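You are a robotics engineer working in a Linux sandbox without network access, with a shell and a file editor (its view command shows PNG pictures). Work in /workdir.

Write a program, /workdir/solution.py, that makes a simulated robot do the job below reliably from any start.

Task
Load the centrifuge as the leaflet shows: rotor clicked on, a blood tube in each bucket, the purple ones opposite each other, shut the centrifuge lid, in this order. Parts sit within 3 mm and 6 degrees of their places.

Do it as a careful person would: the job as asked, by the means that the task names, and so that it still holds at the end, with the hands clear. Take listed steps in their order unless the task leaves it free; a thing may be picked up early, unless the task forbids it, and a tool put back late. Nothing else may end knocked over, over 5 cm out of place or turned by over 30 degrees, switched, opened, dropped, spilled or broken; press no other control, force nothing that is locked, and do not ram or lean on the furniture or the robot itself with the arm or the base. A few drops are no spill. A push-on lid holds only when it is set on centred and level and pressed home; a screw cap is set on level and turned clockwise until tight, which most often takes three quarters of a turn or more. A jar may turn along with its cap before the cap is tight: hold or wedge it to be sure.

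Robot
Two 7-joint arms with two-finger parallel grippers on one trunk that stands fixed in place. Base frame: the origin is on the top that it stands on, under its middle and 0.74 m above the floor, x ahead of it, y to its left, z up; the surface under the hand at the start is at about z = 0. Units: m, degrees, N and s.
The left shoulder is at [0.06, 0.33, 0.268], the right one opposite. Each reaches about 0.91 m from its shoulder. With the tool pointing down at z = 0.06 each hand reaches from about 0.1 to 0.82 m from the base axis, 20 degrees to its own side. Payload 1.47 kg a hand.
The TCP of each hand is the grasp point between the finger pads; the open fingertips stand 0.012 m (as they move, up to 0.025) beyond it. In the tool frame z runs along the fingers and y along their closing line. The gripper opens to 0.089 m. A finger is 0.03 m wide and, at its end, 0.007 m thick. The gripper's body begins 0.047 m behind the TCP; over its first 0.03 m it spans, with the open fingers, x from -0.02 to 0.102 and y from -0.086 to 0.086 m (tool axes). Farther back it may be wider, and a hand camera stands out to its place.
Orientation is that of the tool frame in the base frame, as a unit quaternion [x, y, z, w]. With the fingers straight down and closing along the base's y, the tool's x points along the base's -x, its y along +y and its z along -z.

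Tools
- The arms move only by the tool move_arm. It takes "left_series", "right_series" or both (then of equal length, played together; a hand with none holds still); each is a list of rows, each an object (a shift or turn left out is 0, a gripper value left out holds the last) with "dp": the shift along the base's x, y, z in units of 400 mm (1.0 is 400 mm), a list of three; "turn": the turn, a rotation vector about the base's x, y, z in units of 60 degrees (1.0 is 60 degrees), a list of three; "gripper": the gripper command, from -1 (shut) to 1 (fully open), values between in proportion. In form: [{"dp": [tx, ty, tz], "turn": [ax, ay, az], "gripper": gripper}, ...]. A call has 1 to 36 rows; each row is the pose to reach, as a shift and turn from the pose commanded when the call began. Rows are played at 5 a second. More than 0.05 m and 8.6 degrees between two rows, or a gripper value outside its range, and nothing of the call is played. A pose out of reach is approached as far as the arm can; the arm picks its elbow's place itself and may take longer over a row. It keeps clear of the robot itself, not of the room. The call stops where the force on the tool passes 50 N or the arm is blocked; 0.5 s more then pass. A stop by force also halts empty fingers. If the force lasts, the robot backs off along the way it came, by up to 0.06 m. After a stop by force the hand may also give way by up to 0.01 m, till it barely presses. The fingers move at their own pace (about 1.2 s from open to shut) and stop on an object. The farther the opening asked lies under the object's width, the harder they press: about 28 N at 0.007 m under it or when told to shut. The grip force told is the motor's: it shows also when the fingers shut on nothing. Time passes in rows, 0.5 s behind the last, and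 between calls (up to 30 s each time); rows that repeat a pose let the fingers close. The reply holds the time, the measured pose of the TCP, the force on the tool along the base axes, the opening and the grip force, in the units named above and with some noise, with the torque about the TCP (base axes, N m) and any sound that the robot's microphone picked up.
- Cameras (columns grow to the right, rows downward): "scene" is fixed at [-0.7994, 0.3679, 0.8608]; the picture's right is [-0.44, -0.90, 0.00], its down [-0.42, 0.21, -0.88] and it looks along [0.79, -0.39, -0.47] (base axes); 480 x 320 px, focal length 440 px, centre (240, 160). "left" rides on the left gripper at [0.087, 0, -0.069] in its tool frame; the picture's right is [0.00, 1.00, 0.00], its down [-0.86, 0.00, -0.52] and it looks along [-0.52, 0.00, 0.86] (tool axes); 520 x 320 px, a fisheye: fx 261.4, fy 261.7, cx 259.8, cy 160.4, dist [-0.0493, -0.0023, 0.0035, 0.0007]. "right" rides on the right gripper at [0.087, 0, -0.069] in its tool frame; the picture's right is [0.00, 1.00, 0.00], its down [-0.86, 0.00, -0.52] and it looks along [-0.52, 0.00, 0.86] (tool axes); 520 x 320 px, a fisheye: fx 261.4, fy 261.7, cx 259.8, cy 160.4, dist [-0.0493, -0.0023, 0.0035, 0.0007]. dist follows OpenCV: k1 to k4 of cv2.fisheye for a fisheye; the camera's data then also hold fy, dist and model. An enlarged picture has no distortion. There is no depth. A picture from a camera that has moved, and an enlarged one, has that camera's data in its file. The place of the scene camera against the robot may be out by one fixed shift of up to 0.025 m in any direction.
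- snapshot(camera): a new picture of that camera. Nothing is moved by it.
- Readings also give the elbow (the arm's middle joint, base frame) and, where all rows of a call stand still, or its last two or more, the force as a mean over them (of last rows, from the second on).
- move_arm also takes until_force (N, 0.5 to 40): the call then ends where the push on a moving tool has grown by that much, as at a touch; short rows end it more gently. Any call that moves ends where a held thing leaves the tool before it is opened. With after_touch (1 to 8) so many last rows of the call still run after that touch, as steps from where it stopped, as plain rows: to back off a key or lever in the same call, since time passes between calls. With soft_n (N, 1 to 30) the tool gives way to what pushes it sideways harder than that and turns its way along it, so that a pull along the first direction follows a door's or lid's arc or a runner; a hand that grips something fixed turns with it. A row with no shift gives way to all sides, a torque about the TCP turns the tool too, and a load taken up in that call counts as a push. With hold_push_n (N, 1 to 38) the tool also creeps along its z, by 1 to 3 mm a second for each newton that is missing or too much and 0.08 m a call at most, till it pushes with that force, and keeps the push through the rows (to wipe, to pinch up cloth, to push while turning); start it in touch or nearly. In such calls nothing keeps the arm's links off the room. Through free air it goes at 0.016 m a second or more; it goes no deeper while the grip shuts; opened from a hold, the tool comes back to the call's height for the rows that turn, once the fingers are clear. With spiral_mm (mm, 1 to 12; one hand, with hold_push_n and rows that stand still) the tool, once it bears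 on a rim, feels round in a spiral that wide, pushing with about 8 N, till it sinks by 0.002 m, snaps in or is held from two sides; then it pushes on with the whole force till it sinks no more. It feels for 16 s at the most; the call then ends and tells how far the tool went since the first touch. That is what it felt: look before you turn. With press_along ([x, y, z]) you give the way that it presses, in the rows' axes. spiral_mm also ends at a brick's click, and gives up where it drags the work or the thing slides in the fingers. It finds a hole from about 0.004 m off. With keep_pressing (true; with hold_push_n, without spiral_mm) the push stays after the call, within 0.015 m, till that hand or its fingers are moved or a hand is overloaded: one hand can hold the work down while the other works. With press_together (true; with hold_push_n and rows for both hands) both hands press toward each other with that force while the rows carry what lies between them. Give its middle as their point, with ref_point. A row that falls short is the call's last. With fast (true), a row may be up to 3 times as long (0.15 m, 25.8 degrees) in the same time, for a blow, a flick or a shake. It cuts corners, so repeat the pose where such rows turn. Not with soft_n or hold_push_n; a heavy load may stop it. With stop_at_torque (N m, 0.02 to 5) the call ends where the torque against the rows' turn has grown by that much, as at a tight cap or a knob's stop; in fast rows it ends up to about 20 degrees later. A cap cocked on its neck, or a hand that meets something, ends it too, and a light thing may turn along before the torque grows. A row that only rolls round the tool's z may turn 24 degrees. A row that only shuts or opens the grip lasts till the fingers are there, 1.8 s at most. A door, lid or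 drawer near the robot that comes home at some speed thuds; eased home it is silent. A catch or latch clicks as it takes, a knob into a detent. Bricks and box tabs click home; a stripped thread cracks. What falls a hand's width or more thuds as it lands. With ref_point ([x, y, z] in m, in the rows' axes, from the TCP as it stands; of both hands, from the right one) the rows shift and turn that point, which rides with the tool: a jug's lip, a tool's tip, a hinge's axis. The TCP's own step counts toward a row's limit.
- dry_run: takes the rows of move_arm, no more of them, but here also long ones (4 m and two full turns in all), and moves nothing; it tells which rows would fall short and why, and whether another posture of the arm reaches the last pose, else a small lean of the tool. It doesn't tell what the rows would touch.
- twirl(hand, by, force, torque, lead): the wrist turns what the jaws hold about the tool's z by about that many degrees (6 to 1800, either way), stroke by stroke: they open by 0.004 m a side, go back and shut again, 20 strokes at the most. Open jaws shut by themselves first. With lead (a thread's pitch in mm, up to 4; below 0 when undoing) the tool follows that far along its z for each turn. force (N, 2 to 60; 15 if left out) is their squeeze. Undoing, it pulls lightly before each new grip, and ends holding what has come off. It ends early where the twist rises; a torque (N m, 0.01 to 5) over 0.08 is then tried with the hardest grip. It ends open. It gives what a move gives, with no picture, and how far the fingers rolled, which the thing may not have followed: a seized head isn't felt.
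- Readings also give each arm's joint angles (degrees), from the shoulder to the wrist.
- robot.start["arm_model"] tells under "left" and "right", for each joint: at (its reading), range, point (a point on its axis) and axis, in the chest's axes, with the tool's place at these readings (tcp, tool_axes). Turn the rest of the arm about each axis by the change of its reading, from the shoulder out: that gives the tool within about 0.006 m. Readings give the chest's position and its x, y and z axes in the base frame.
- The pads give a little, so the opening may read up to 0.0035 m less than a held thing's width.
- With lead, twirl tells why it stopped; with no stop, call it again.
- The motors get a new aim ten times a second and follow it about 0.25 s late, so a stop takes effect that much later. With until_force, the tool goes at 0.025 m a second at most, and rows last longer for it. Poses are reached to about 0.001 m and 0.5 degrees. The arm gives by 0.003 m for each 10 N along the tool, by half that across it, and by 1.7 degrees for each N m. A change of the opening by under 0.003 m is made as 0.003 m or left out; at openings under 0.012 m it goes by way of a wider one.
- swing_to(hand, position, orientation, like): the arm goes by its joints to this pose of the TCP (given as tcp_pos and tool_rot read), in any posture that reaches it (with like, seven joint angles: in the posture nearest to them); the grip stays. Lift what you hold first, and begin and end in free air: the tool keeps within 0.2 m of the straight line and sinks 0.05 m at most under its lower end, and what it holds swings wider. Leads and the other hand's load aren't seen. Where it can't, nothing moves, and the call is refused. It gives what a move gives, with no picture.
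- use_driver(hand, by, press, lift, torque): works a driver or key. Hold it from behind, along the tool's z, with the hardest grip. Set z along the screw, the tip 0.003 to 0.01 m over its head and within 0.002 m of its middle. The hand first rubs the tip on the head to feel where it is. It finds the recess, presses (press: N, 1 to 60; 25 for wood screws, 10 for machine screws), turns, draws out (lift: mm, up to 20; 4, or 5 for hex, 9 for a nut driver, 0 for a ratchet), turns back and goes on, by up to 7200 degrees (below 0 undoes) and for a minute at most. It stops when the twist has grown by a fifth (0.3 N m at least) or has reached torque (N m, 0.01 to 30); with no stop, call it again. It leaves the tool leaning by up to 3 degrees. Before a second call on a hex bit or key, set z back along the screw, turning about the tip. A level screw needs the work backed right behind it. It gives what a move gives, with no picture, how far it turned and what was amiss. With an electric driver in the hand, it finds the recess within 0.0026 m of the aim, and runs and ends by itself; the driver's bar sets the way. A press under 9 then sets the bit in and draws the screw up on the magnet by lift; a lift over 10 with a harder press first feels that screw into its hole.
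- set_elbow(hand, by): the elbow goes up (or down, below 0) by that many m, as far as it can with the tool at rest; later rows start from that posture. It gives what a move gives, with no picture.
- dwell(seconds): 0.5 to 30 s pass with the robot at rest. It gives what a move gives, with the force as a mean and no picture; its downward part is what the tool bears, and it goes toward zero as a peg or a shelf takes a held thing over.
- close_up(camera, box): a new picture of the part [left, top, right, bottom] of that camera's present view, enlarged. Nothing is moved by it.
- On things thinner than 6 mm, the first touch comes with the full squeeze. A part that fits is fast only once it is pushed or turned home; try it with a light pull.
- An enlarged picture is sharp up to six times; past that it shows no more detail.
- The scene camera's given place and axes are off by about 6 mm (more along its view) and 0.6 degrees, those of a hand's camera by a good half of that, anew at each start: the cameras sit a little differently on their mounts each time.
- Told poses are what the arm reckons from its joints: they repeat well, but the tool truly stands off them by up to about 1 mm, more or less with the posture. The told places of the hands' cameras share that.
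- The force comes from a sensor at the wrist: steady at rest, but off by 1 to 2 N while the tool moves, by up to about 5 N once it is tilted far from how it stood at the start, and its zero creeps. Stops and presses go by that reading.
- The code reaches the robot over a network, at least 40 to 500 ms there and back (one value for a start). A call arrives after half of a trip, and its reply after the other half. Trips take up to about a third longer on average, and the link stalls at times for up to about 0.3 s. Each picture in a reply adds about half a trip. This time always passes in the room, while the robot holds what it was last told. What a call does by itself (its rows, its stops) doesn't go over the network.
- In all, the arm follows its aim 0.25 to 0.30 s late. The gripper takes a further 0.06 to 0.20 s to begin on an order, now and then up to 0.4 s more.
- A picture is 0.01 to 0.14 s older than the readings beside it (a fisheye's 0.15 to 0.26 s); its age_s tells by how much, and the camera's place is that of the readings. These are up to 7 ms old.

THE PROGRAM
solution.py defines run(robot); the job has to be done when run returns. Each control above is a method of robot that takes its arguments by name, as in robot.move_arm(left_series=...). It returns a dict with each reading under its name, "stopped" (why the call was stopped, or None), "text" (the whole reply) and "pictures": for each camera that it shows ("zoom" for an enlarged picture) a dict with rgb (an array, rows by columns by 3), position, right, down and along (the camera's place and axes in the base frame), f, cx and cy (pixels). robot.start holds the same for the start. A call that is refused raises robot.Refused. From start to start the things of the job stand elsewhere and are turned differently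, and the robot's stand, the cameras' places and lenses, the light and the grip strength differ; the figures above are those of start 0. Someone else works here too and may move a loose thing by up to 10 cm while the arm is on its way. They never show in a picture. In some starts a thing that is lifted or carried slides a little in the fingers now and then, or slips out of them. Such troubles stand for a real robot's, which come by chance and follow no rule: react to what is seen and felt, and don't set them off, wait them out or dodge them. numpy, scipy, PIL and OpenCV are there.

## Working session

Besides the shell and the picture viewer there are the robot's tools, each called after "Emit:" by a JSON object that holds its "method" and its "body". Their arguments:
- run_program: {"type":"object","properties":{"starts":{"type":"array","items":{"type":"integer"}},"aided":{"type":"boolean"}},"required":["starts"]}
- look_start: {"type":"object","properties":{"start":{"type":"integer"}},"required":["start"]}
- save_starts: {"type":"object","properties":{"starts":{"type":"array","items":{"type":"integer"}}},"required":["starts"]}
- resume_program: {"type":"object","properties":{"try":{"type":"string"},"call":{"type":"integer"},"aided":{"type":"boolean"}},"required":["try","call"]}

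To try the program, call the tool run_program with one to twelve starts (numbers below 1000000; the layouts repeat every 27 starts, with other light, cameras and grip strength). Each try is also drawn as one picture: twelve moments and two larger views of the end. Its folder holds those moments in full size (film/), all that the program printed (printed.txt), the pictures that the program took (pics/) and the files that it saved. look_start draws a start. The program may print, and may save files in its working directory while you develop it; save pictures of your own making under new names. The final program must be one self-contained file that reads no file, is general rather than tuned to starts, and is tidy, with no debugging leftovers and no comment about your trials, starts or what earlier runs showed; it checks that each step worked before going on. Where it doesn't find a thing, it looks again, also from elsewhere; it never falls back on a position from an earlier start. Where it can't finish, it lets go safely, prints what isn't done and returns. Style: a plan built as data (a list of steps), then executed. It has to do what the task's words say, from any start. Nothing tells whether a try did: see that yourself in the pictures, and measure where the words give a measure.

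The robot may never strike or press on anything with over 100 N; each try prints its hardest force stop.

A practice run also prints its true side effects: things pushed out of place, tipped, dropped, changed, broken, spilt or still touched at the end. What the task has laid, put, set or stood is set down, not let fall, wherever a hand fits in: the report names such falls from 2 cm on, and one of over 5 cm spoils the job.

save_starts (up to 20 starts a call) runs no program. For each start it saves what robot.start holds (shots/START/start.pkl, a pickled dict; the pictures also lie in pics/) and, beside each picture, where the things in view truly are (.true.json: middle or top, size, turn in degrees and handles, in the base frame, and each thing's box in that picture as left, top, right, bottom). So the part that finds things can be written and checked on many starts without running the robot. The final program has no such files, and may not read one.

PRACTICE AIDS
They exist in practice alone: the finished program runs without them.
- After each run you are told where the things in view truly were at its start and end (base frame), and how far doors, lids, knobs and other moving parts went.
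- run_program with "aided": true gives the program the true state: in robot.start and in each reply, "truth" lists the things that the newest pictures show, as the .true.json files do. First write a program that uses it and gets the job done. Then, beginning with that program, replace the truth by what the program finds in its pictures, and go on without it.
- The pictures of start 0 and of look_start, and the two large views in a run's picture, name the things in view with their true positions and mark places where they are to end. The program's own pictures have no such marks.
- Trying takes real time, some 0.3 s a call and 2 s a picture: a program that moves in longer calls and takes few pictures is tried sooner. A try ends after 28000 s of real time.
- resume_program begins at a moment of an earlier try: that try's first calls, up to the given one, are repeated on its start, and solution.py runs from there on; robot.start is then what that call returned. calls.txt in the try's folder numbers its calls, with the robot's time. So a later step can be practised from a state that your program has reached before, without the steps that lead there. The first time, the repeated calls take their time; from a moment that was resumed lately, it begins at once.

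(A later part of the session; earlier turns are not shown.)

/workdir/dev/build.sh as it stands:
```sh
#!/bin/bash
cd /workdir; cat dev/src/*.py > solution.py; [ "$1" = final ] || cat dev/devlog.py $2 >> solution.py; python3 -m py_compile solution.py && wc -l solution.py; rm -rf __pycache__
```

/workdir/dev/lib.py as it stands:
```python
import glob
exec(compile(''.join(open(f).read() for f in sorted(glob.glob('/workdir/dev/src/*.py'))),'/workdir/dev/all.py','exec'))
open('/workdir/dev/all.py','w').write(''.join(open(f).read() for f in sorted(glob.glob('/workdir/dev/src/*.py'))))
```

```bash
cd /workdir/dev; (timeout 570 python3 mock.py $(seq 0 2 26) > /tmp/a.txt 2>&1 & timeout 570 python3 mock.py $(seq 1 2 25) > /tmp/b.txt 2>&1; wait); cat /tmp/a.txt /tmp/b.txt | sort -n | cut -c1-260 | sed 's/<[^>]*>/<>/g'
```

```text
0 R12 L12 R1.8 | L3.8 R3.2 R3.6/-8 R1.2 R2.6/8 R2.8/-8 | R1.0 R0.8 R0.4 R0.2 R0.2 R0.2 | lid r 0.7 0 0 swings 74 2985 cpu 23
1 L0 R12 L3.4/18 | L3.8/-18 L4.0/-18 R4.1/-8 R0.7 R5.8/-20 <> L12.1/-45 <yaw 105 roll 0 off [0. 0.] lift 0.050 q [  66.   17. -138.  165.   32.   75.    6.] room [0.
2 R12 L12 R1.8 | L4.4 R3.7 R5.3/-18 L3.9 L0.8 L3.1/8 | L0.7 L1.6/-8 L0.9/-8 L0.4 L0.5 L2.3/-18 | lid r 0.7 0 0 swings 81 3631 cpu 27
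3 R12 L12 R1.8 | L4.0 R3.1 R3.7/8 R2.3 R1.2 R2.4 | R0.5 R2.5/-18 R1.0/8 R0.9/-8 R0.3 R1.6/-18 | lid r 0.6 0 0 swings 73 2968 cpu 27
4 R12 L12 R2.3 | R5.8/-30 R5.3/-18 R2.2 R1.2 L2.6 L8.1/-6 <> | L2.1/8 R2.0 R0.6 R0.4 R0.3 R0.3 | lid r 0.6 0 0 swings 73 3288 cpu 63
5 R12 L12 R1.8 | L4.2 R2.6 R3.0/-8 R2.1 L5.0/-18 L2.4 | L0.9 L1.6/-8 L0.9/-8 L0.4 L0.3 L0.3 | lid r 0.7 0 0 swings 76 3554 cpu 28
6 R12 L12 R2.0 | R4.6/-30 R6.6/-18 R1.6 R2.1 L2.5 L3.1/8 | L1.7/8 L2.0/-18 L1.1/-8 L0.3 L1.1/8 L0.8/8 | lid r 0.7 0 0 swings 71 3085 cpu 29
7 R12 L12 R1.8 | R4.6/-30 L4.7/-8 R2.6 R2.2/8 L5.8/-30 L2.5 | L0.7 L1.6/-8 L0.9/-8 L0.3 L0.3 L0.3 | lid r 0.7 0 0 swings 74 3567 cpu 28
8 R12 L12 R1.8 | L4.2 R2.7 R3.0/8 R3.4/-8 R1.0 L4.5/8 | L0.8 L1.6/-8 L0.9/-8 L0.4 L0.3 L0.3 | lid r 0.5 0 0 swings 76 3403 cpu 26
9 R12 L12 R1.8 | L6.2/-8 R2.5 L4.6 L4.2/-8 L0.8 L3.6/-8 | L0.9 L1.6/-8 L0.9/-8 L0.3 L0.2 L0.3 | lid r 0.9 0 0 swings 78 3756 cpu 28
10 R12 L0 R1.4 | R2.2/-8 R1.9 R2.0 R3.2 R0.8 R3.9/-18 | R1.1 R0.3 R0.3 R0.2 R0.2 R0.2 | lid r 0.7 -20 0 swings 69 2444 cpu 19
11 L0 R12 L3.9/-8 | L2.0/-18 L4.0/-18 R3.9/-8 R1.0 R0.7 R3.7/18 | R1.9/18 R1.8/18 R0.8/8 R0.8 R0.3 R1.7/-8 | lid l 3.0 -40 0 swings 68 2671 cpu 30
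12 L0 R12 L3.4/18 | L5.1/-30 L4.1/-18 R4.1/-8 R1.0 R0.7 R3.6/8 | R2.1/18 R1.8/18 R0.8/8 R0.7 R0.3 R1.7/-18 | lid l 3.0 -40 0 swings 71 3340 cpu 36
13 R12 L12 R1.7 | R3.7/-18 R3.6 R1.6 R1.5 R0.8 R3.9/-18 | R0.5 R0.8 R0.5 R0.2 R0.2 R0.2 | lid r 0.8 0 0 swings 66 3021 cpu 17
14 R12 L12 R1.8 | R3.3/-18 L6.4 R2.9 R3.7/18 R1.9 L3.9 | L0.7 L1.6/-8 L1.0/-8 L0.5 L0.6 L0.3 | lid r 0.5 0 0 swings 81 3636 cpu 30
15 R12 L12 R2.0 | R8.0/-30 L6.9/-18 R2.8 L4.1 L1.2 L4.5/-18 | L1.0/-8 L1.6/-8 L0.9/-8 L0.4 L0.3 L0.3 | lid r 0.8 0 0 swings 75 3686 cpu 26
16 R12 L12 R1.8 | L4.6 R2.7 R2.9/8 R2.2 L3.2/-8 L10.7/-6 <> | L0.9 L1.6/-8 L1.0/-8 L0.3 L0.4 L0.3 | lid r 0.7 0 0 swings 74 3742 cpu 55
17 R12 L12 R1.8 | L6.5/-8 R2.7 R3.4/-8 R1.7 R3.1/-18 R3.8 | R0.3 R0.4 R0.5 R0.2 R0.2 R0.2 | lid r 0.7 0 0 swings 76 3370 cpu 30
18 R12 L12 R1.8 | R3.8/-18 L6.1/-8 R2.9 R1.3 L2.0 L6.3/-12 <> | L1.1 L1.6/-8 L0.9/-8 L0.3 L0.3 L0.3 | lid r 0.6 0 0 swings 75 3484 cpu 69
19 R12 L12 R1.8 | L3.8 R2.7 L4.7 L1.9 L4.3/-30 L3.5/8 | L0.8 L1.7/-8 L0.9/-8 L0.4 L0.3 L0.3 | lid r 1.0 0 0 swings 81 3733 cpu 29
20 R12 L12 R1.8 | R3.2/18 R3.8/-8 R3.8/-8 R1.3 L4.0/-18 L2.4 | L0.7 L1.5/-8 L0.9/-8 L0.4 L0.3 L0.3 | lid r 0.7 0 0 swings 68 3173 cpu 32
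21 L12 R12 R1.3/8 | L3.5/-8 L2.2 L1.7 L0.7 L5.4/-18 R10.6/-20 <> | L1.9 L0.7 L0.2 L0.2 L0.4 L0.4 | lid l 2.6 0 -15 swings 81 3383 cpu 58
22 R12 L0 R2.1/-8 | R3.2/-18 R2.7 R2.9 R0.8 R0.8 R2.0 | R0.3 R0.3 R1.1 R0.3 R0.2 R0.9/8 | lid r 0.7 -20 0 swings 67 2133 cpu 17
23 R12 L12 R1.8 | R6.1/-30 R1.8 R1.0 R1.8/8 L2.0 L7.0/-20 <> | L0.9 L1.6/-8 L0.8/-8 L0.3 L1.3/8 L0.3 | lid r 0.7 0 0 swings 70 3075 cpu 65
24 R12 L12 R1.8 | R1.7/8 R3.7 R1.0 R1.2 L5.9/-30 L2.6 | L0.7 L1.6/-8 L0.9/-8 L0.3 L0.3 L0.3 | lid r 0.6 0 0 swings 70 3173 cpu 29
25 R12 L12 R2.0 | L4.2 R2.7 R4.3/8 R4.3/-18 R0.9 R2.1 | R0.6 R0.9 R0.4 R0.2 R0.2 R0.2 | lid r 0.7 0 0 swings 73 3097 cpu 22
26 L0 R12 L3.8/-18 | L5.4/-30 L4.0/-18 R4.2/-8 R1.0 R0.7 R3.5/18 | R1.9/18 R1.7/18 R0.8/8 R0.8 R0.6 R1.7/8 | lid l 3.0 -40 0 swings 74 3161 cpu 36
```

```bash
cd /workdir/dev; grep -h '!!' /tmp/a.txt /tmp/b.txt | cut -c1-400; grep -h "^1 " /tmp/b.txt | cut -c1-700; grep -h "^16 \|^21 \|^4 " /tmp/a.txt /tmp/b.txt | grep -o "<[^>]*>"
```

```text
1 L0 R12 L3.4/18 | L3.8/-18 L4.0/-18 R4.1/-8 R0.7 R5.8/-20 <yaw -68 roll 0 off [0. 0.] lift 0.050 q [ 86.  22.   0. 122.  27.  20. 130.] room [0.055 0.012]> L12.1/-45 <yaw 105 roll 0 off [0. 0.] lift 0.050 q [  66.   17. -138.  165.   32.   75.    6.] room [0.02  0.033]> | R4.6/18 R1.8/18 R1.5/8 R0.6 R1.4/-8 R1.4/8 | lid l 3.0 -40 0 swings 94 3686 cpu 107
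<yaw 45 roll -7 off [0. 0.] lift 0.050 q [ 77.  43.   0.  80.  10.  60. 117.] room [0.034 0.009]>
<yaw 53 roll -7 off [0.006 0.008] lift 0.050 q [ 78.  41.   0.  84.  11.  57. 124.] room [0.032 0.007]>
<yaw -53 roll -7 off [ 0.004 -0.005] lift 0.050 q [ 83.  25.   0. 117.  26.  20. 113.] room [0.052 0.01 ]>
```

```bash
cd /workdir/dev; ./build.sh dev
```

```text
2290 solution.py
```

Emit:
{"method": "run_program", "body": {"starts": [270001,270004,270016,270018,270021,270023,270026,270006,270009,270010,270015,270017]}}

```text
start 270001: the program ran to its end; ended at 551 s after 336 calls; force stops 0; side effects: none; picture: runs/038_start270001/film.png
truly, at the start (base frame, m): bucket middle [0.494, 0.213, 0.032], turned -26.0 degrees; bucket middle [0.28, -0.025, 0.032], turned -127.0 degrees; bucket middle [0.068, 0.099, 0.032], turned 168.0 degrees; bucket middle [0.402, 0.126, 0.032], turned -118.0 degrees; bucket middle [0.09, 0.237, 0.032], turned -154.0 degrees; bucket middle [0.17, 0.408, 0.032], turned 175.0 degrees; blood tube middle [0.132, 0.2, 0.048], turned -18.0 degrees; blood tube middle [0.127, 0.131, 0.048], turned 7.0 degrees; blood tube middle [0.201, 0.197, 0.048], turned 32.0 degrees; blood tube middle [0.169, 0.233, 0.048], turned 57.0 degrees; blood tube middle [0.164, 0.164, 0.048], turned 82.0 degrees; blood tube middle [0.095, 0.166, 0.048], turned 107.0 degrees; rotor middle [0.574, 0.414, 0.028], turned -43.0 degrees; centrifuge lid middle [0.214, 0.422, 0.246], turned to 100.0 degrees (shut 0.0, open 100.0)
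truly, at the end (base frame, m): bucket middle [0.287, 0.281, 0.086], turned 95.0 degrees; bucket middle [0.276, 0.327, 0.086], turned -83.0 degrees; bucket middle [0.357, 0.347, 0.086], turned -119.0 degrees; bucket middle [0.311, 0.361, 0.086], turned -134.0 degrees; bucket middle [0.334, 0.268, 0.086], turned -139.0 degrees; bucket middle [0.368, 0.301, 0.086], turned 25.0 degrees; blood tube middle [0.357, 0.347, 0.108], turned -123.0 degrees; blood tube middle [0.334, 0.267, 0.108], turned -53.0 degrees; blood tube middle [0.276, 0.327, 0.108], turned 107.0 degrees; blood tube middle [0.287, 0.281, 0.108], turned 12.0 degrees; blood tube middle [0.368, 0.3, 0.108], turned -173.0 degrees; blood tube middle [0.311, 0.36, 0.108], turned -178.0 degrees; rotor middle [0.322, 0.315, 0.108], turned 44.0 degrees; centrifuge lid middle [0.325, 0.311, 0.141], turned to -0.0 degrees (shut 0.0, open 100.0); centrifuge middle [0.329, 0.308, 0.067], turned 45.0 degrees; bucket rack middle [0.212, 0.078, 0.02], turned 45.0 degrees
truly, parts that move: centrifuge lid turns from 0 (shut) to 100 (open) degrees: 100 at the start, -0 to 100 on the way, -0 at the end
[336 551s] The centrifuge is loaded and shut.
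[336 551s] real 1176s cpu 67s

start 270004: the program ran to its end; ended at 782 s after 366 calls; force stops 0; side effects: none; picture: runs/038_start270004/film.png
truly, at the start (base frame, m): bucket middle [0.167, -0.294, 0.032], turned 13.0 degrees; bucket middle [0.314, 0.018, 0.032], turned -28.0 degrees; bucket middle [0.495, 0.007, 0.032], turned -109.0 degrees; bucket middle [0.057, -0.199, 0.032], turned 55.0 degrees; bucket middle [0.103, -0.232, 0.032], turned 150.0 degrees; bucket middle [0.007, -0.112, 0.032], turned 151.0 degrees; blood tube middle [0.221, -0.004, 0.048], turned -110.0 degrees; blood tube middle [0.152, 0.003, 0.048], turned -85.0 degrees; blood tube middle [0.217, -0.073, 0.048], turned -60.0 degrees; blood tube middle [0.253, -0.042, 0.048], turned -35.0 degrees; blood tube middle [0.185, -0.035, 0.048], turned -10.0 degrees; blood tube middle [0.189, 0.034, 0.048], turned 15.0 degrees; rotor middle [0.465, -0.596, 0.028], turned 159.0 degrees; centrifuge lid middle [0.493, -0.143, 0.246], turned to 100.0 degrees (shut 0.0, open 100.0)
truly, at the end (base frame, m): bucket middle [0.374, -0.297, 0.086], turned 68.0 degrees; bucket middle [0.339, -0.263, 0.086], turned -79.0 degrees; rotor middle [0.385, -0.251, 0.108], turned -45.0 degrees; centrifuge lid middle [0.382, -0.254, 0.141], turned to -0.0 degrees (shut 0.0, open 100.0); centrifuge middle [0.378, -0.258, 0.067], turned -45.0 degrees; bucket rack middle [0.148, -0.141, 0.02], turned -45.0 degrees; tube rack middle [0.202, -0.02, 0.023], turned -50.0 degrees
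truly, parts that move: centrifuge lid turns from 0 (shut) to 100 (open) degrees: 100 at the start, -0 to 100 on the way, -0 at the end
[37 69s] click the rotor on: the rotor slipped out of the fingers
[366 782s] The centrifuge is loaded and shut.
[366 782s] real 1487s cpu 174s

start 270016: the program ran to its end; ended at 602 s after 355 calls; force stops 0; side effects: none; picture: runs/038_start270016/film.png
truly, at the start (base frame, m): bucket middle [0.306, 0.144, 0.032], turned -127.0 degrees; bucket middle [0.156, -0.296, 0.032], turned -138.0 degrees; bucket middle [0.472, 0.082, 0.032], turned 168.0 degrees; bucket middle [0.074, -0.129, 0.032], turned 116.0 degrees; bucket middle [0.186, -0.255, 0.032], turned 14.0 degrees; bucket middle [0.3, -0.395, 0.032], turned 120.0 degrees; blood tube middle [0.253, 0.022, 0.048], turned -112.0 degrees; blood tube middle [0.184, 0.032, 0.048], turned -87.0 degrees; blood tube middle [0.246, -0.047, 0.048], turned -62.0 degrees; blood tube middle [0.284, -0.017, 0.048], turned -37.0 degrees; blood tube middle [0.215, -0.007, 0.048], turned -12.0 degrees; blood tube middle [0.222, 0.061, 0.048], turned 13.0 degrees; rotor middle [0.47, -0.404, 0.028], turned 46.0 degrees; centrifuge lid middle [0.493, -0.073, 0.246], turned to 100.0 degrees (shut 0.0, open 100.0)
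truly, at the end (base frame, m): bucket middle [0.398, -0.134, 0.086], turned -108.0 degrees; bucket middle [0.352, -0.147, 0.086], turned -159.0 degrees; bucket middle [0.339, -0.193, 0.086], turned 0.0 degrees; blood tube middle [0.399, -0.135, 0.108], turned -132.0 degrees; blood tube middle [0.352, -0.148, 0.108], turned -22.0 degrees; rotor middle [0.385, -0.18, 0.108], turned -105.0 degrees; centrifuge lid middle [0.382, -0.184, 0.141], turned to -0.0 degrees (shut 0.0, open 100.0); centrifuge middle [0.378, -0.187, 0.067], turned -45.0 degrees; bucket rack middle [0.148, -0.071, 0.02], turned -45.0 degrees; tube rack middle [0.234, 0.007, 0.023], turned -52.0 degrees
truly, parts that move: centrifuge lid turns from 0 (shut) to 100 (open) degrees: 100 at the start, 0 to 100 on the way, -0 at the end
[38 59s] click the rotor on: the fingers missed the rotor
[49 72s] click the rotor on: the rotor slipped out of the fingers
[355 602s] The centrifuge is loaded and shut.
[355 602s] real 1288s cpu 99s

start 270018: the program ran to its end; ended at 629 s after 331 calls; force stops 0; side effects: none; picture: runs/038_start270018/film.png
truly, at the start (base frame, m): bucket middle [0.295, 0.192, 0.032], turned -69.0 degrees; bucket middle [0.167, -0.288, 0.032], turned 19.0 degrees; bucket middle [0.03, -0.204, 0.032], turned -109.0 degrees; bucket middle [0.512, 0.084, 0.032], turned 145.0 degrees; bucket middle [0.096, 0.087, 0.032], turned -7.0 degrees; bucket middle [0.227, -0.296, 0.032], turned -56.0 degrees; blood tube middle [0.272, 0.047, 0.048], turned -106.0 degrees; blood tube middle [0.203, 0.049, 0.048], turned -81.0 degrees; blood tube middle [0.272, -0.023, 0.048], turned -56.0 degrees; blood tube middle [0.307, 0.011, 0.048], turned -31.0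 degrees; blood tube middle [0.238, 0.013, 0.048], turned -6.0 degrees; blood tube middle [0.237, 0.082, 0.048], turned 19.0 degrees; rotor middle [0.515, -0.504, 0.028], turned 48.0 degrees; centrifuge lid middle [0.493, -0.073, 0.246], turned to 100.0 degrees (shut 0.0, open 100.0)
truly, at the end (base frame, m): bucket middle [0.398, -0.134, 0.086], turned -71.0 degrees; bucket middle [0.34, -0.193, 0.086], turned -57.0 degrees; bucket middle [0.352, -0.147, 0.086], turned 27.0 degrees; blood tube middle [0.352, -0.147, 0.108], turned -31.0 degrees; rotor middle [0.385, -0.18, 0.108], turned 135.0 degrees; centrifuge lid middle [0.382, -0.184, 0.141], turned to -0.0 degrees (shut 0.0, open 100.0); centrifuge middle [0.378, -0.187, 0.067], turned -45.0 degrees; bucket rack middle [0.148, -0.071, 0.02], turned -45.0 degrees; tube rack middle [0.254, 0.03, 0.023], turned -46.0 degrees
truly, parts that move: centrifuge lid turns from 0 (shut) to 100 (open) degrees: 100 at the start, -0 to 100 on the way, -0 at the end
[331 629s] The centrifuge is loaded and shut.
[331 629s] real 1279s cpu 44s

start 270021: the program ran to its end; ended at 2623 s after 1225 calls; force stops 0; side effects: none; picture: runs/038_start270021/film.png
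truly, at the start (base frame, m): bucket middle [0.525, 0.52, 0.032], turned 78.0 degrees; bucket middle [0.595, 0.37, 0.032], turned 180.0 degrees; bucket middle [0.125, 0.267, 0.032], turned 155.0 degrees; bucket middle [0.171, 0.483, 0.032], turned -164.0 degrees; bucket middle [0.266, 0.673, 0.032], turned -179.0 degrees; bucket middle [0.313, 0.714, 0.032], turned 2.0 degrees; blood tube middle [0.41, 0.594, 0.048], turned -152.0 degrees; blood tube middle [0.363, 0.645, 0.048], turned -127.0 degrees; blood tube middle [0.36, 0.545, 0.048], turned -102.0 degrees; blood tube middle [0.408, 0.544, 0.048], turned -77.0 degrees; blood tube middle [0.362, 0.595, 0.048], turned -52.0 degrees; blood tube middle [0.411, 0.644, 0.048], turned -27.0 degrees; rotor middle [0.177, 0.057, 0.028], turned -27.0 degrees; centrifuge lid middle [0.497, 0.3, 0.246], turned to 100.0 degrees (shut 0.0, open 100.0)
truly, at the end (base frame, m): bucket middle [0.386, 0.324, 0.086], turned -178.0 degrees; bucket middle [0.303, 0.324, 0.086], turned 165.0 degrees; bucket middle [0.164, 0.249, 0.012], turned -158.0 degrees; bucket middle [0.345, 0.252, 0.086], turned 74.0 degrees; bucket middle [0.387, 0.275, 0.086], turned 116.0 degrees; bucket middle [0.345, 0.348, 0.086], turned -64.0 degrees; blood tube middle [0.41, 0.594, 0.048], turned -152.0 degrees; blood tube middle [0.363, 0.645, 0.048], turned -127.0 degrees; blood tube middle [0.36, 0.545, 0.048], turned -102.0 degrees; blood tube middle [0.408, 0.544, 0.048], turned -77.0 degrees; blood tube middle [0.362, 0.595, 0.048], turned -52.0 degrees; blood tube middle [0.411, 0.644, 0.048], turned -27.0 degrees; rotor middle [0.345, 0.3, 0.108], turned -30.0 degrees; centrifuge lid middle [0.497, 0.3, 0.246], turned to 100.0 degrees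 (shut 0.0, open 100.0); leaflet middle [0.554, -0.089, 0.133], turned -105.0 degrees; centrifuge middle [0.335, 0.3, 0.067], turned -90.0 degrees
truly, parts that move: centrifuge lid turns from 0 (shut) to 100 (open) degrees: 100 at the start, 100 to 100 on the way, 100 at the end
[109 167s] hang a bucket in ring 3: the bucket slipped out of the fingers
[201 343s] hang a bucket in ring 6: the bucket slipped out of the fingers
[380 679s] hang a bucket in ring 6: no bucket could be taken where it seemed to be
[525 972s] hang a bucket in ring 6: no bucket could be taken where it seemed to be
[591 1100s] hang a bucket in ring 6: no bucket found within reach
[718 1354s] hang a bucket in ring 6: no bucket could be taken where it seemed to be
[864 1631s] hang a bucket in ring 6: no bucket could be taken where it seemed to be
[1023 2033s] hang a bucket in ring 6: no bucket could be taken where it seemed to be
[1095 2238s] hang a bucket in ring 6: no bucket found within reach
[1136 2352s] hang a bucket in ring 6: no bucket found within reach
[1225 2623s] hang a bucket in ring 6: no bucket found within reach
[1225 2623s] Not done: hang a bucket in ring 6; put a red tube in bucket 2; put a red tube in bucket 3; put a red tube in bucket 5; put a red tube in bucket 6; put a purple tube in bucket 1; put a purple tube in bucket 4; shut the lid
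[1225 2623s] real 4676s cpu 1178s

start 270023: the program ran to its end; ended at 615 s after 327 calls; force stops 0; side effects: none; picture: runs/038_start270023/film.png
truly, at the start (base frame, m): bucket middle [0.152, 0.11, 0.032], turned -20.0 degrees; bucket middle [0.149, -0.273, 0.032], turned 38.0 degrees; bucket middle [0.375, 0.149, 0.032], turned 150.0 degrees; bucket middle [0.465, 0.104, 0.032], turned -97.0 degrees; bucket middle [0.03, -0.233, 0.032], turned -77.0 degrees; bucket middle [0.161, -0.003, 0.032], turned -35.0 degrees; blood tube middle [0.285, 0.026, 0.048], turned -105.0 degrees; blood tube middle [0.216, 0.027, 0.048], turned -80.0 degrees; blood tube middle [0.286, -0.044, 0.048], turned -55.0 degrees; blood tube middle [0.32, -0.01, 0.048], turned -30.0 degrees; blood tube middle [0.251, -0.008, 0.048], turned -5.0 degrees; blood tube middle [0.25, 0.061, 0.048], turned 20.0 degrees; rotor middle [0.471, -0.408, 0.028], turned 131.0 degrees; centrifuge lid middle [0.493, -0.073, 0.246], turned to 100.0 degrees (shut 0.0, open 100.0)
truly, at the end (base frame, m): bucket middle [0.399, -0.134, 0.086], turned -21.0 degrees; bucket middle [0.338, -0.192, 0.086], turned -173.0 degrees; bucket middle [0.352, -0.146, 0.086], turned 180.0 degrees; bucket middle [0.432, -0.168, 0.086], turned 129.0 degrees; blood tube middle [0.399, -0.134, 0.108], turned -65.0 degrees; blood tube middle [0.353, -0.147, 0.108], turned -45.0 degrees; blood tube middle [0.338, -0.192, 0.108], turned -35.0 degrees; rotor middle [0.385, -0.18, 0.108], turned -165.0 degrees; centrifuge lid middle [0.382, -0.184, 0.141], turned to -0.0 degrees (shut 0.0, open 100.0); centrifuge middle [0.378, -0.187, 0.067], turned -45.0 degrees; bucket rack middle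 [0.148, -0.071, 0.02], turned -45.0 degrees; tube rack middle [0.267, 0.009, 0.023], turned -45.0 degrees
truly, parts that move: centrifuge lid turns from 0 (shut) to 100 (open) degrees: 100 at the start, 0 to 100 on the way, -0 at the end
[327 615s] The centrifuge is loaded and shut.
[327 615s] real 1230s cpu 40s

start 270026: the program ran to its end; ended at 685 s after 369 calls; force stops 0; side effects: none; picture: runs/038_start270026/film.png
truly, at the start (base frame, m): bucket middle [0.384, -0.006, 0.032], turned 16.0 degrees; bucket middle [0.392, 0.124, 0.032], turned -152.0 degrees; bucket middle [0.304, -0.059, 0.032], turned -87.0 degrees; bucket middle [0.511, 0.235, 0.032], turned -39.0 degrees; bucket middle [-0.077, 0.299, 0.012], turned 116.0 degrees; bucket middle [0.248, -0.04, 0.032], turned 126.0 degrees; blood tube middle [0.124, 0.185, 0.048], turned -18.0 degrees; blood tube middle [0.118, 0.116, 0.048], turned 7.0 degrees; blood tube middle [0.193, 0.182, 0.048], turned 32.0 degrees; blood tube middle [0.161, 0.218, 0.048], turned 57.0 degrees; blood tube middle [0.156, 0.149, 0.048], turned 82.0 degrees; blood tube middle [0.086, 0.151, 0.048], turned 107.0 degrees; rotor middle [0.614, 0.346, 0.028], turned 121.0 degrees; centrifuge lid middle [0.214, 0.422, 0.246], turned to 100.0 degrees (shut 0.0, open 100.0)
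truly, at the end (base frame, m): bucket middle [0.286, 0.282, 0.086], turned 165.0 degrees; bucket middle [0.355, 0.347, 0.086], turned -106.0 degrees; bucket middle [0.275, 0.329, 0.086], turned -47.0 degrees; bucket middle [0.332, 0.268, 0.086], turned -54.0 degrees; bucket middle [0.367, 0.302, 0.086], turned 91.0 degrees; bucket middle [0.309, 0.361, 0.086], turned 138.0 degrees; blood tube middle [0.356, 0.347, 0.108], turned -64.0 degrees; blood tube middle [0.332, 0.268, 0.108], turned 7.0 degrees; blood tube middle [0.275, 0.329, 0.108], turned 136.0 degrees; blood tube middle [0.286, 0.282, 0.108], turned 87.0 degrees; blood tube middle [0.367, 0.302, 0.108], turned 66.0 degrees; blood tube middle [0.31, 0.361, 0.108], turned 137.0 degrees; rotor middle [0.32, 0.315, 0.108], turned -16.0 degrees; centrifuge lid middle [0.323, 0.312, 0.141], turned to -0.0 degrees (shut 0.0, open 100.0); centrifuge middle [0.327, 0.308, 0.067], turned 44.0 degrees; bucket rack middle [0.212, 0.078, 0.02], turned 45.0 degrees
truly, parts that move: centrifuge lid turns from 0 (shut) to 100 (open) degrees: 100 at the start, -0 to 100 on the way, -0 at the end
[369 685s] The centrifuge is loaded and shut.
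[369 685s] real 1381s cpu 46s

start 270006: the program ran to its end; ended at 516 s after 334 calls; force stops 0; side effects: none; picture: runs/038_start270006/film.png
truly, at the start (base frame, m): bucket middle [0.105, -0.021, 0.032], turned 114.0 degrees; bucket middle [0.031, -0.21, 0.032], turned 30.0 degrees; bucket middle [0.267, -0.45, 0.032], turned -15.0 degrees; bucket middle [0.41, 0.02, 0.032], turned 135.0 degrees; bucket middle [0.095, -0.223, 0.032], turned 62.0 degrees; bucket middle [0.344, 0.104, 0.032], turned 152.0 degrees; blood tube middle [0.276, -0.049, 0.048], turned -101.0 degrees; blood tube middle [0.207, -0.052, 0.048], turned -76.0 degrees; blood tube middle [0.282, -0.118, 0.048], turned -51.0 degrees; blood tube middle [0.314, -0.082, 0.048], turned -26.0 degrees; blood tube middle [0.244, -0.085, 0.048], turned -1.0 degrees; blood tube middle [0.239, -0.016, 0.048], turned 24.0 degrees; rotor middle [0.549, -0.596, 0.028], turned 135.0 degrees; centrifuge lid middle [0.493, -0.143, 0.246], turned to 100.0 degrees (shut 0.0, open 100.0)
truly, at the end (base frame, m): bucket middle [0.398, -0.204, 0.086], turned 53.0 degrees; bucket middle [0.431, -0.238, 0.086], turned 177.0 degrees; bucket middle [0.351, -0.217, 0.086], turned 104.0 degrees; bucket middle [0.34, -0.263, 0.086], turned 130.0 degrees; blood tube middle [0.398, -0.204, 0.108], turned -47.0 degrees; blood tube middle [0.35, -0.217, 0.108], turned -42.0 degrees; blood tube middle [0.34, -0.263, 0.108], turned 74.0 degrees; rotor middle [0.385, -0.251, 0.108], turned -165.0 degrees; centrifuge lid middle [0.382, -0.254, 0.141], turned to -0.0 degrees (shut 0.0, open 100.0); centrifuge middle [0.378, -0.258, 0.067], turned -45.0 degrees; tube rack middle [0.26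, -0.066, 0.023], turned -42.0 degrees; bucket rack middle [0.137, -0.114, 0.02], turned -44.0 degrees
truly, parts that move: centrifuge lid turns from 0 (shut) to 100 (open) degrees: 100 at the start, -0 to 100 on the way, -0 at the end
[334 516s] The centrifuge is loaded and shut.
[334 516s] real 1074s cpu 34s

start 270009: the program ran to its end; ended at 529 s after 329 calls; force stops 0; side effects: none; picture: runs/038_start270009/film.png
truly, at the start (base frame, m): bucket middle [0.036, 0.072, 0.032], turned -136.0 degrees; bucket middle [0.108, -0.167, 0.032], turned 112.0 degrees; bucket middle [0.343, 0.084, 0.032], turned -94.0 degrees; bucket middle [0.217, 0.154, 0.032], turned 157.0 degrees; bucket middle [0.186, -0.313, 0.032], turned 37.0 degrees; bucket middle [0.234, -0.284, 0.032], turned 137.0 degrees; blood tube middle [0.24, 0.053, 0.048], turned -107.0 degrees; blood tube middle [0.171, 0.057, 0.048], turned -82.0 degrees; blood tube middle [0.239, -0.016, 0.048], turned -57.0 degrees; blood tube middle [0.274, 0.016, 0.048], turned -32.0 degrees; blood tube middle [0.205, 0.02, 0.048], turned -7.0 degrees; blood tube middle [0.206, 0.09, 0.048], turned 18.0 degrees; rotor middle [0.512, -0.435, 0.028], turned 107.0 degrees; centrifuge lid middle [0.493, -0.073, 0.246], turned to 100.0 degrees (shut 0.0, open 100.0)
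truly, at the end (base frame, m): bucket middle [0.351, -0.147, 0.086], turned -79.0 degrees; bucket middle [0.339, -0.193, 0.086], turned -98.0 degrees; bucket middle [0.419, -0.214, 0.086], turned -158.0 degrees; bucket middle [0.374, -0.226, 0.086], turned 137.0 degrees; blood tube middle [0.431, -0.168, 0.108], turned 168.0 degrees; rotor middle [0.385, -0.18, 0.108], turned 136.0 degrees; centrifuge lid middle [0.382, -0.184, 0.141], turned to -0.0 degrees (shut 0.0, open 100.0); centrifuge middle [0.378, -0.187, 0.067], turned -45.0 degrees; bucket rack middle [0.148, -0.071, 0.02], turned -45.0 degrees; tube rack middle [0.222, 0.036, 0.023], turned -47.0 degrees
truly, parts that move: centrifuge lid turns from 0 (shut) to 100 (open) degrees: 100 at the start, 0 to 100 on the way, -0 at the end
[329 529s] The centrifuge is loaded and shut.
[329 529s] real 1101s cpu 28s

start 270010: the program ran to its end; ended at 509 s after 332 calls; force stops 0; side effects: none; picture: runs/038_start270010/film.png
truly, at the start (base frame, m): bucket middle [0.428, -0.219, 0.032], turned 162.0 degrees; bucket middle [0.281, -0.242, 0.032], turned 19.0 degrees; bucket middle [0.265, -0.189, 0.032], turned -68.0 degrees; bucket middle [0.111, 0.21, 0.032], turned -176.0 degrees; bucket middle [0.068, -0.042, 0.032], turned 81.0 degrees; bucket middle [0.078, -0.137, 0.032], turned 173.0 degrees; blood tube middle [0.161, 0.082, 0.048], turned -63.0 degrees; blood tube middle [0.109, 0.037, 0.048], turned -38.0 degrees; blood tube middle [0.209, 0.032, 0.048], turned -13.0 degrees; blood tube middle [0.211, 0.08, 0.048], turned 12.0 degrees; blood tube middle [0.159, 0.035, 0.048], turned 37.0 degrees; blood tube middle [0.111, 0.085, 0.048], turned 62.0 degrees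; rotor middle [0.676, -0.197, 0.028], turned -170.0 degrees; centrifuge lid middle [0.45, 0.148, 0.246], turned to 100.0 degrees (shut 0.0, open 100.0)
truly, at the end (base frame, m): bucket middle [0.402, -0.004, 0.086], turned -92.0 degrees; bucket middle [0.474, 0.038, 0.086], turned -147.0 degrees; bucket middle [0.426, 0.038, 0.086], turned 6.0 degrees; bucket middle [0.426, -0.045, 0.086], turned 138.0 degrees; bucket middle [0.474, -0.045, 0.086], turned 52.0 degrees; bucket middle [0.498, -0.003, 0.086], turned 112.0 degrees; blood tube middle [0.498, -0.003, 0.108], turned -123.0 degrees; blood tube middle [0.474, 0.039, 0.108], turned -128.0 degrees; blood tube middle [0.426, -0.045, 0.108], turned -43.0 degrees; blood tube middle [0.402, -0.004, 0.108], turned -18.0 degrees; blood tube middle [0.426, 0.038, 0.108], turned 7.0 degrees; blood tube middle [0.474, -0.045, 0.108], turned 17.0 degrees; rotor middle [0.45, -0.004, 0.108], turned -120.0 degrees; centrifuge lid middle [0.45, -0.009, 0.141], turned to -0.0 degrees (shut 0.0, open 100.0); centrifuge middle [0.45, -0.014, 0.067], turned 0.0 degrees; bucket rack middle [0.205, -0.094, 0.02], turned 0.0 degrees
truly, parts that move: centrifuge lid turns from 0 (shut) to 100 (open) degrees: 100 at the start, -0 to 100 on the way, -0 at the end
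[332 508s] The centrifuge is loaded and shut.
[332 508s] real 1126s cpu 27s

start 270015: the program ran to its end; ended at 517 s after 324 calls; force stops 0; side effects: none; picture: runs/038_start270015/film.png
truly, at the start (base frame, m): bucket middle [0.09, 0.124, 0.032], turned 18.0 degrees; bucket middle [0.052, -0.242, 0.032], turned 159.0 degrees; bucket middle [0.063, 0.069, 0.032], turned 147.0 degrees; bucket middle [0.21, -0.317, 0.032], turned -23.0 degrees; bucket middle [0.009, -0.087, 0.032], turned -39.0 degrees; bucket middle [0.108, -0.225, 0.032], turned 29.0 degrees; blood tube middle [0.254, 0.081, 0.048], turned -90.0 degrees; blood tube middle [0.186, 0.065, 0.048], turned -65.0 degrees; blood tube middle [0.273, 0.015, 0.048], turned -40.0 degrees; blood tube middle [0.297, 0.056, 0.048], turned -15.0 degrees; blood tube middle [0.23, 0.04, 0.048], turned 10.0 degrees; blood tube middle [0.211, 0.106, 0.048], turned 35.0 degrees; rotor middle [0.526, -0.439, 0.028], turned 49.0 degrees; centrifuge lid middle [0.493, -0.073, 0.246], turned to 100.0 degrees (shut 0.0, open 100.0)
truly, at the end (base frame, m): blood tube middle [0.351, -0.147, 0.108], turned -30.0 degrees; centrifuge lid middle [0.382, -0.184, 0.141], turned to -0.0 degrees (shut 0.0, open 100.0); centrifuge middle [0.378, -0.187, 0.067], turned -45.0 degrees; bucket rack middle [0.148, -0.071, 0.02], turned -45.0 degrees; tube rack middle [0.241, 0.061, 0.023], turned -30.0 degrees
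truly, parts that move: centrifuge lid turns from 0 (shut) to 100 (open) degrees: 100 at the start, 0 to 100 on the way, -0 at the end
[324 517s] The centrifuge is loaded and shut.
[324 517s] real 1118s cpu 30s

start 270017: the program ran to its end; ended at 486 s after 323 calls; force stops 0; side effects: none; picture: runs/038_start270017/film.png
truly, at the start (base frame, m): bucket middle [0.042, -0.148, 0.032], turned 158.0 degrees; bucket middle [0.201, -0.089, 0.038], turned -143.0 degrees; bucket middle [0.178, -0.3, 0.032], turned 53.0 degrees; bucket middle [0.021, 0.077, 0.032], turned -142.0 degrees; bucket middle [0.088, 0.085, 0.032], turned -159.0 degrees; bucket middle [0.359, 0.08, 0.032], turned -54.0 degrees; blood tube middle [0.25, 0.037, 0.048], turned -94.0 degrees; blood tube middle [0.182, 0.026, 0.048], turned -69.0 degrees; blood tube middle [0.264, -0.031, 0.048], turned -44.0 degrees; blood tube middle [0.291, 0.009, 0.048], turned -19.0 degrees; blood tube middle [0.223, -0.003, 0.048], turned 6.0 degrees; blood tube middle [0.209, 0.065, 0.048], turned 31.0 degrees; rotor middle [0.532, -0.481, 0.028], turned 72.0 degrees; centrifuge lid middle [0.493, -0.073, 0.246], turned to 100.0 degrees (shut 0.0, open 100.0)
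truly, at the end (base frame, m): bucket middle [0.399, -0.134, 0.086], turned 24.0 degrees; bucket middle [0.419, -0.214, 0.086], turned -140.0 degrees; bucket middle [0.373, -0.226, 0.086], turned -157.0 degrees; bucket middle [0.432, -0.169, 0.086], turned -38.0 degrees; blood tube middle [0.352, -0.146, 0.108], turned -125.0 degrees; blood tube middle [0.34, -0.192, 0.108], turned -114.0 degrees; blood tube middle [0.433, -0.169, 0.108], turned -180.0 degrees; blood tube middle [0.399, -0.134, 0.108], turned -39.0 degrees; blood tube middle [0.373, -0.226, 0.108], turned 30.0 degrees; rotor middle [0.385, -0.18, 0.108], turned -165.0 degrees; centrifuge lid middle [0.382, -0.184, 0.141], turned to -0.0 degrees (shut 0.0, open 100.0); centrifuge middle [0.378, -0.187, 0.067], turned -45.0 degrees; bucket rack middle [0.149, -0.071, 0.02], turned -45.0 degrees; tube rack middle [0.236, 0.016, 0.023], turned -35.0 degrees
truly, parts that move: centrifuge lid turns from 0 (shut) to 100 (open) degrees: 100 at the start, -0 to 100 on the way, -0 at the end
[323 486s] The centrifuge is loaded and shut.
[323 486s] real 1042s cpu 28s
```

```bash
cd /workdir/dev; python3 lg.py 038:270021 185 600 | grep -v "waiting\|swing\|close_up\|snapshot\|dry_run\| up \[" | cut -c1-130 | grep -v "tilt 8[0-9]\|tilt 9[0-9]\| 1r  $\|> search" | sed -n 1,70p; python3 lg.py 038:270021 | grep "fallen \[\(1[2-9][0-9]\|20[0-9]\)\.[0-9] 2[2-7]" | cut -c1-110 | head -20
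```

```text
   chosen bucket [126 268] right 11.5 lean -20
194 331s r move_ [134.7 236.5 134.4] F[0.4 0.3 -0.5] g41.0 1r [0 0 -0] 
195 334s r move_ [131.6 253.9 73.2] F[0.3 0.4 -0.5] g41.0 13r [-3 18 -61]until_force=6 
197 337s r move_ [135.4 236.2 183.7] F[0.3 0.4 -0.9] g26.5 6r [3 -18 110] 
  ## hang a bucket in ring 6: the bucket slipped out of the fingers
   fit bucket fallen [161.1 217.1 13.7] d [1.1 -7.4 0.0] tilt 0.7 share 0.34
   fit bucket fallen [145.2 283.9 13.3] d [-13.6 49.9 -0.4] tilt 166.5 share 0.35
   fit bucket fallen [146.5 266.8 13.7] d [-35.8 57.2 0.0] tilt 172.6 share 0.38
   chosen bucket [179 218] right 7.5 lean -8
   fit bucket fallen [153.2 279.1 13.3] d [-22.5 59.6 -0.4] tilt 173.5 share 0.81
   fit bucket fallen [300.2 618.6 13.7] d [-9.0 66.8 0.0] tilt 173.8 share 0.46
   fit bucket fallen [303.8 541.2 14.1] d [4.1 77.6 0.4] tilt 173.3 share 0.37
   fit bucket fallen [435.3 598.1 14.1] d [-2.2 -4.3 0.4] tilt 3.2 share 0.34
   chosen bucket [323 602] left 4.8 lean -8
   fit bucket fallen [532.8 587.9 14.1] d [72.2 -0.9 0.4] tilt 173.9 share 0.37
   fit bucket fallen [434.3 663.3 13.3] d [0.2 60.8 -0.4] tilt 173.3 share 0.37
   fit bucket fallen [428.7 520.8 13.7] d [-1.7 1.2 0.0] tilt 1.6 share 0.36
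   chosen bucket [443 647] left 6.1 lean 0
   fit bucket fallen [431.4 605.4 13.7] d [0.0 0.0 0.0] tilt 0.0 share 0.00
   fit bucket fallen [354.5 539.8 59.7] d [22.6 11.2 46.0] tilt 11.7 share 0.27
   fit bucket fallen [428.2 520.5 13.7] d [0.0 0.0 0.0] tilt 0.0 share 0.00
   chosen bucket [329 533] left 5.6 lean 0
   fit bucket fallen [302.7 536.4 13.3] d [-4.5 7.0 -0.4] tilt 1.1 share 0.32
   fit bucket fallen [307.9 475.1 13.7] d [0.0 0.0 0.0] tilt 0.0 share 0.00
   fit bucket fallen [292.4 538.0 13.3] d [-10.9 64.8 -0.4] tilt 169.2 share 0.23
   fit bucket fallen [317.6 543.5 13.7] d [0.0 0.0 0.0] tilt 0.0 share 0.00
   fit bucket fallen [316.4 555.3 13.3] d [9.9 72.3 -0.4] tilt 157.5 share 0.31
   fit bucket fallen [311.3 623.7 14.1] d [4.8 70.1 0.4] tilt 173.7 share 0.36
   fit bucket fallen [300.3 561.5 14.1] d [-5.5 6.4 0.4] tilt 8.3 share 0.29
   fit bucket fallen [304.5 494.3 13.7] d [0.0 0.0 0.0] tilt 0.0 share 0.00
   fit bucket fallen [304.0 556.3 13.7] d [0.0 0.0 0.0] tilt 0.0 share 0.00
   fit bucket fallen [117.7 336.5 14.1] d [-27.8 62.5 0.4] tilt 173.9 share 0.20
   fit bucket fallen [305.8 552.7 13.7] d [-1.0 5.3 0.0] tilt 0.1 share 0.33
   chosen bucket [312 486] left 4.2 lean 0
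   fit bucket fallen [339.8 493.4 59.3] d [35.7 22.0 45.6] tilt 5.3 share 0.54
   chosen bucket [274 551] left 4.9 lean 0
   fit bucket fallen [158.8 359.9 14.1] d [47.3 77.3 0.4] tilt 173.9 share 0.34
   fit bucket fallen [313.6 547.6 13.7] d [4.0 61.1 0.0] tilt 173.7 share 0.44
   fit bucket fallen [305.2 476.5 13.7] d [-0.7 12.4 -0.0] tilt 5.2 share 0.42
   fit bucket fallen [308.8 548.5 13.7] d [0.0 0.0 0.0] tilt 0.0 share 0.00
   fit bucket fallen [302.1 470.4 13.3] d [2.4 6.4 -0.4] tilt 2.1 share 0.26
   fit bucket fallen [434.4 517.4 13.7] d [0.7 0.2 0.0] tilt 0.1 share 0.36
   chosen bucket [440 592] left 4.6 lean -8
   fit bucket fallen [434.2 663.4 13.3] d [4.8 56.1 -0.4] tilt 173.4 share 0.38
   fit bucket fallen [428.6 520.3 13.7] d [2.0 0.8 0.0] tilt 1.5 share 0.37
   chosen bucket [436 540] left 5.2 lean 0
  ## hang a bucket in ring 6: no bucket could be taken where it seemed to be
   fit bucket fallen [305.9 618.9 13.7] d [-1.1 66.9 0.0] tilt 174.0 share 0.23
   fit bucket fallen [301.9 471.0 13.7] d [-1.8 -2.7 0.0] tilt 0.5 share 0.41
   chosen bucket [315 493] left 4.3 lean 0
   fit bucket fallen [301.9 552.3 13.7] d [0.0 0.0 0.0] tilt 0.0 share 0.00
   fit bucket fallen [303.0 474.8 13.7] d [-5.0 -0.4 0.0] tilt 4.5 share 0.33
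   fit bucket fallen [288.5 525.1 13.7] d [-17.2 53.7 0.0] tilt 163.3 share 0.23
   fit bucket fallen [303.4 551.7 13.7] d [0.0 0.0 0.0] tilt 0.0 share 0.00
   fit bucket fallen [305.4 473.8 13.7] d [2.1 -9.1 0.0] tilt 5.1 share 0.26
   fit bucket fallen [117.2 335.7 14.1] d [-27.1 59.6 0.4] tilt 173.9 share 0.23
   chosen bucket [262 454] left 5.4 lean -8
   fit bucket fallen [189.8 366.8 13.7] d [0.0 0.0 0.0] tilt 0.0 share 0.00
   fit bucket fallen [287.0 179.4 14.1] d [59.6 10.4 0.4] tilt 173.7 share 0.30
   fit bucket fallen [307.6 469.0 13.3] d [4.5 -4.3 -0.4] tilt 13.5 share 0.33
   chosen bucket [321 593] left 4.9 lean 0
   fit bucket fallen [321.9 567.6 13.7] d [0.0 0.0 0.0] tilt 0.0 share 0.00
   fit bucket fallen [351.8 533.0 59.7] d [32.6 34.5 46.0] tilt 18.9 share 0.34
   fit bucket fallen [300.0 555.4 13.7] d [-9.1 7.5 0.0] tilt 1.3 share 0.51
   fit bucket fallen [299.8 469.5 13.7] d [-6.3 -1.1 0.0] tilt 1.2 share 0.46
   fit bucket fallen [435.4 598.1 13.7] d [-1.0 -7.8 0.0] tilt 2.9 share 0.31
   chosen bucket [440 579] left 5.4 lean 0
   fit bucket fallen [304.5 476.4 13.3] d [-1.7 10.6 -0.4] tilt 3.1 share 0.48
   fit bucket fallen [393.2 172.9 13.3] d [11.6 -2.9 -0.4] tilt 6.1 share 0.31
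   chosen bucket [322 587] left 6.5 lean 0
   fit bucket fallen [146.5 266.8 13.7] d [-35.8 57.2 0.0] tilt 172.6 share 0.38
   fit bucket fallen [153.2 279.1 13.3] d [-22.5 59.6 -0.4] tilt 173.5 share 0.81
   fit bucket fallen [144.2 278.2 13.7] d [10.3 -0.5 0.0] tilt 77.0 share 0.45
```

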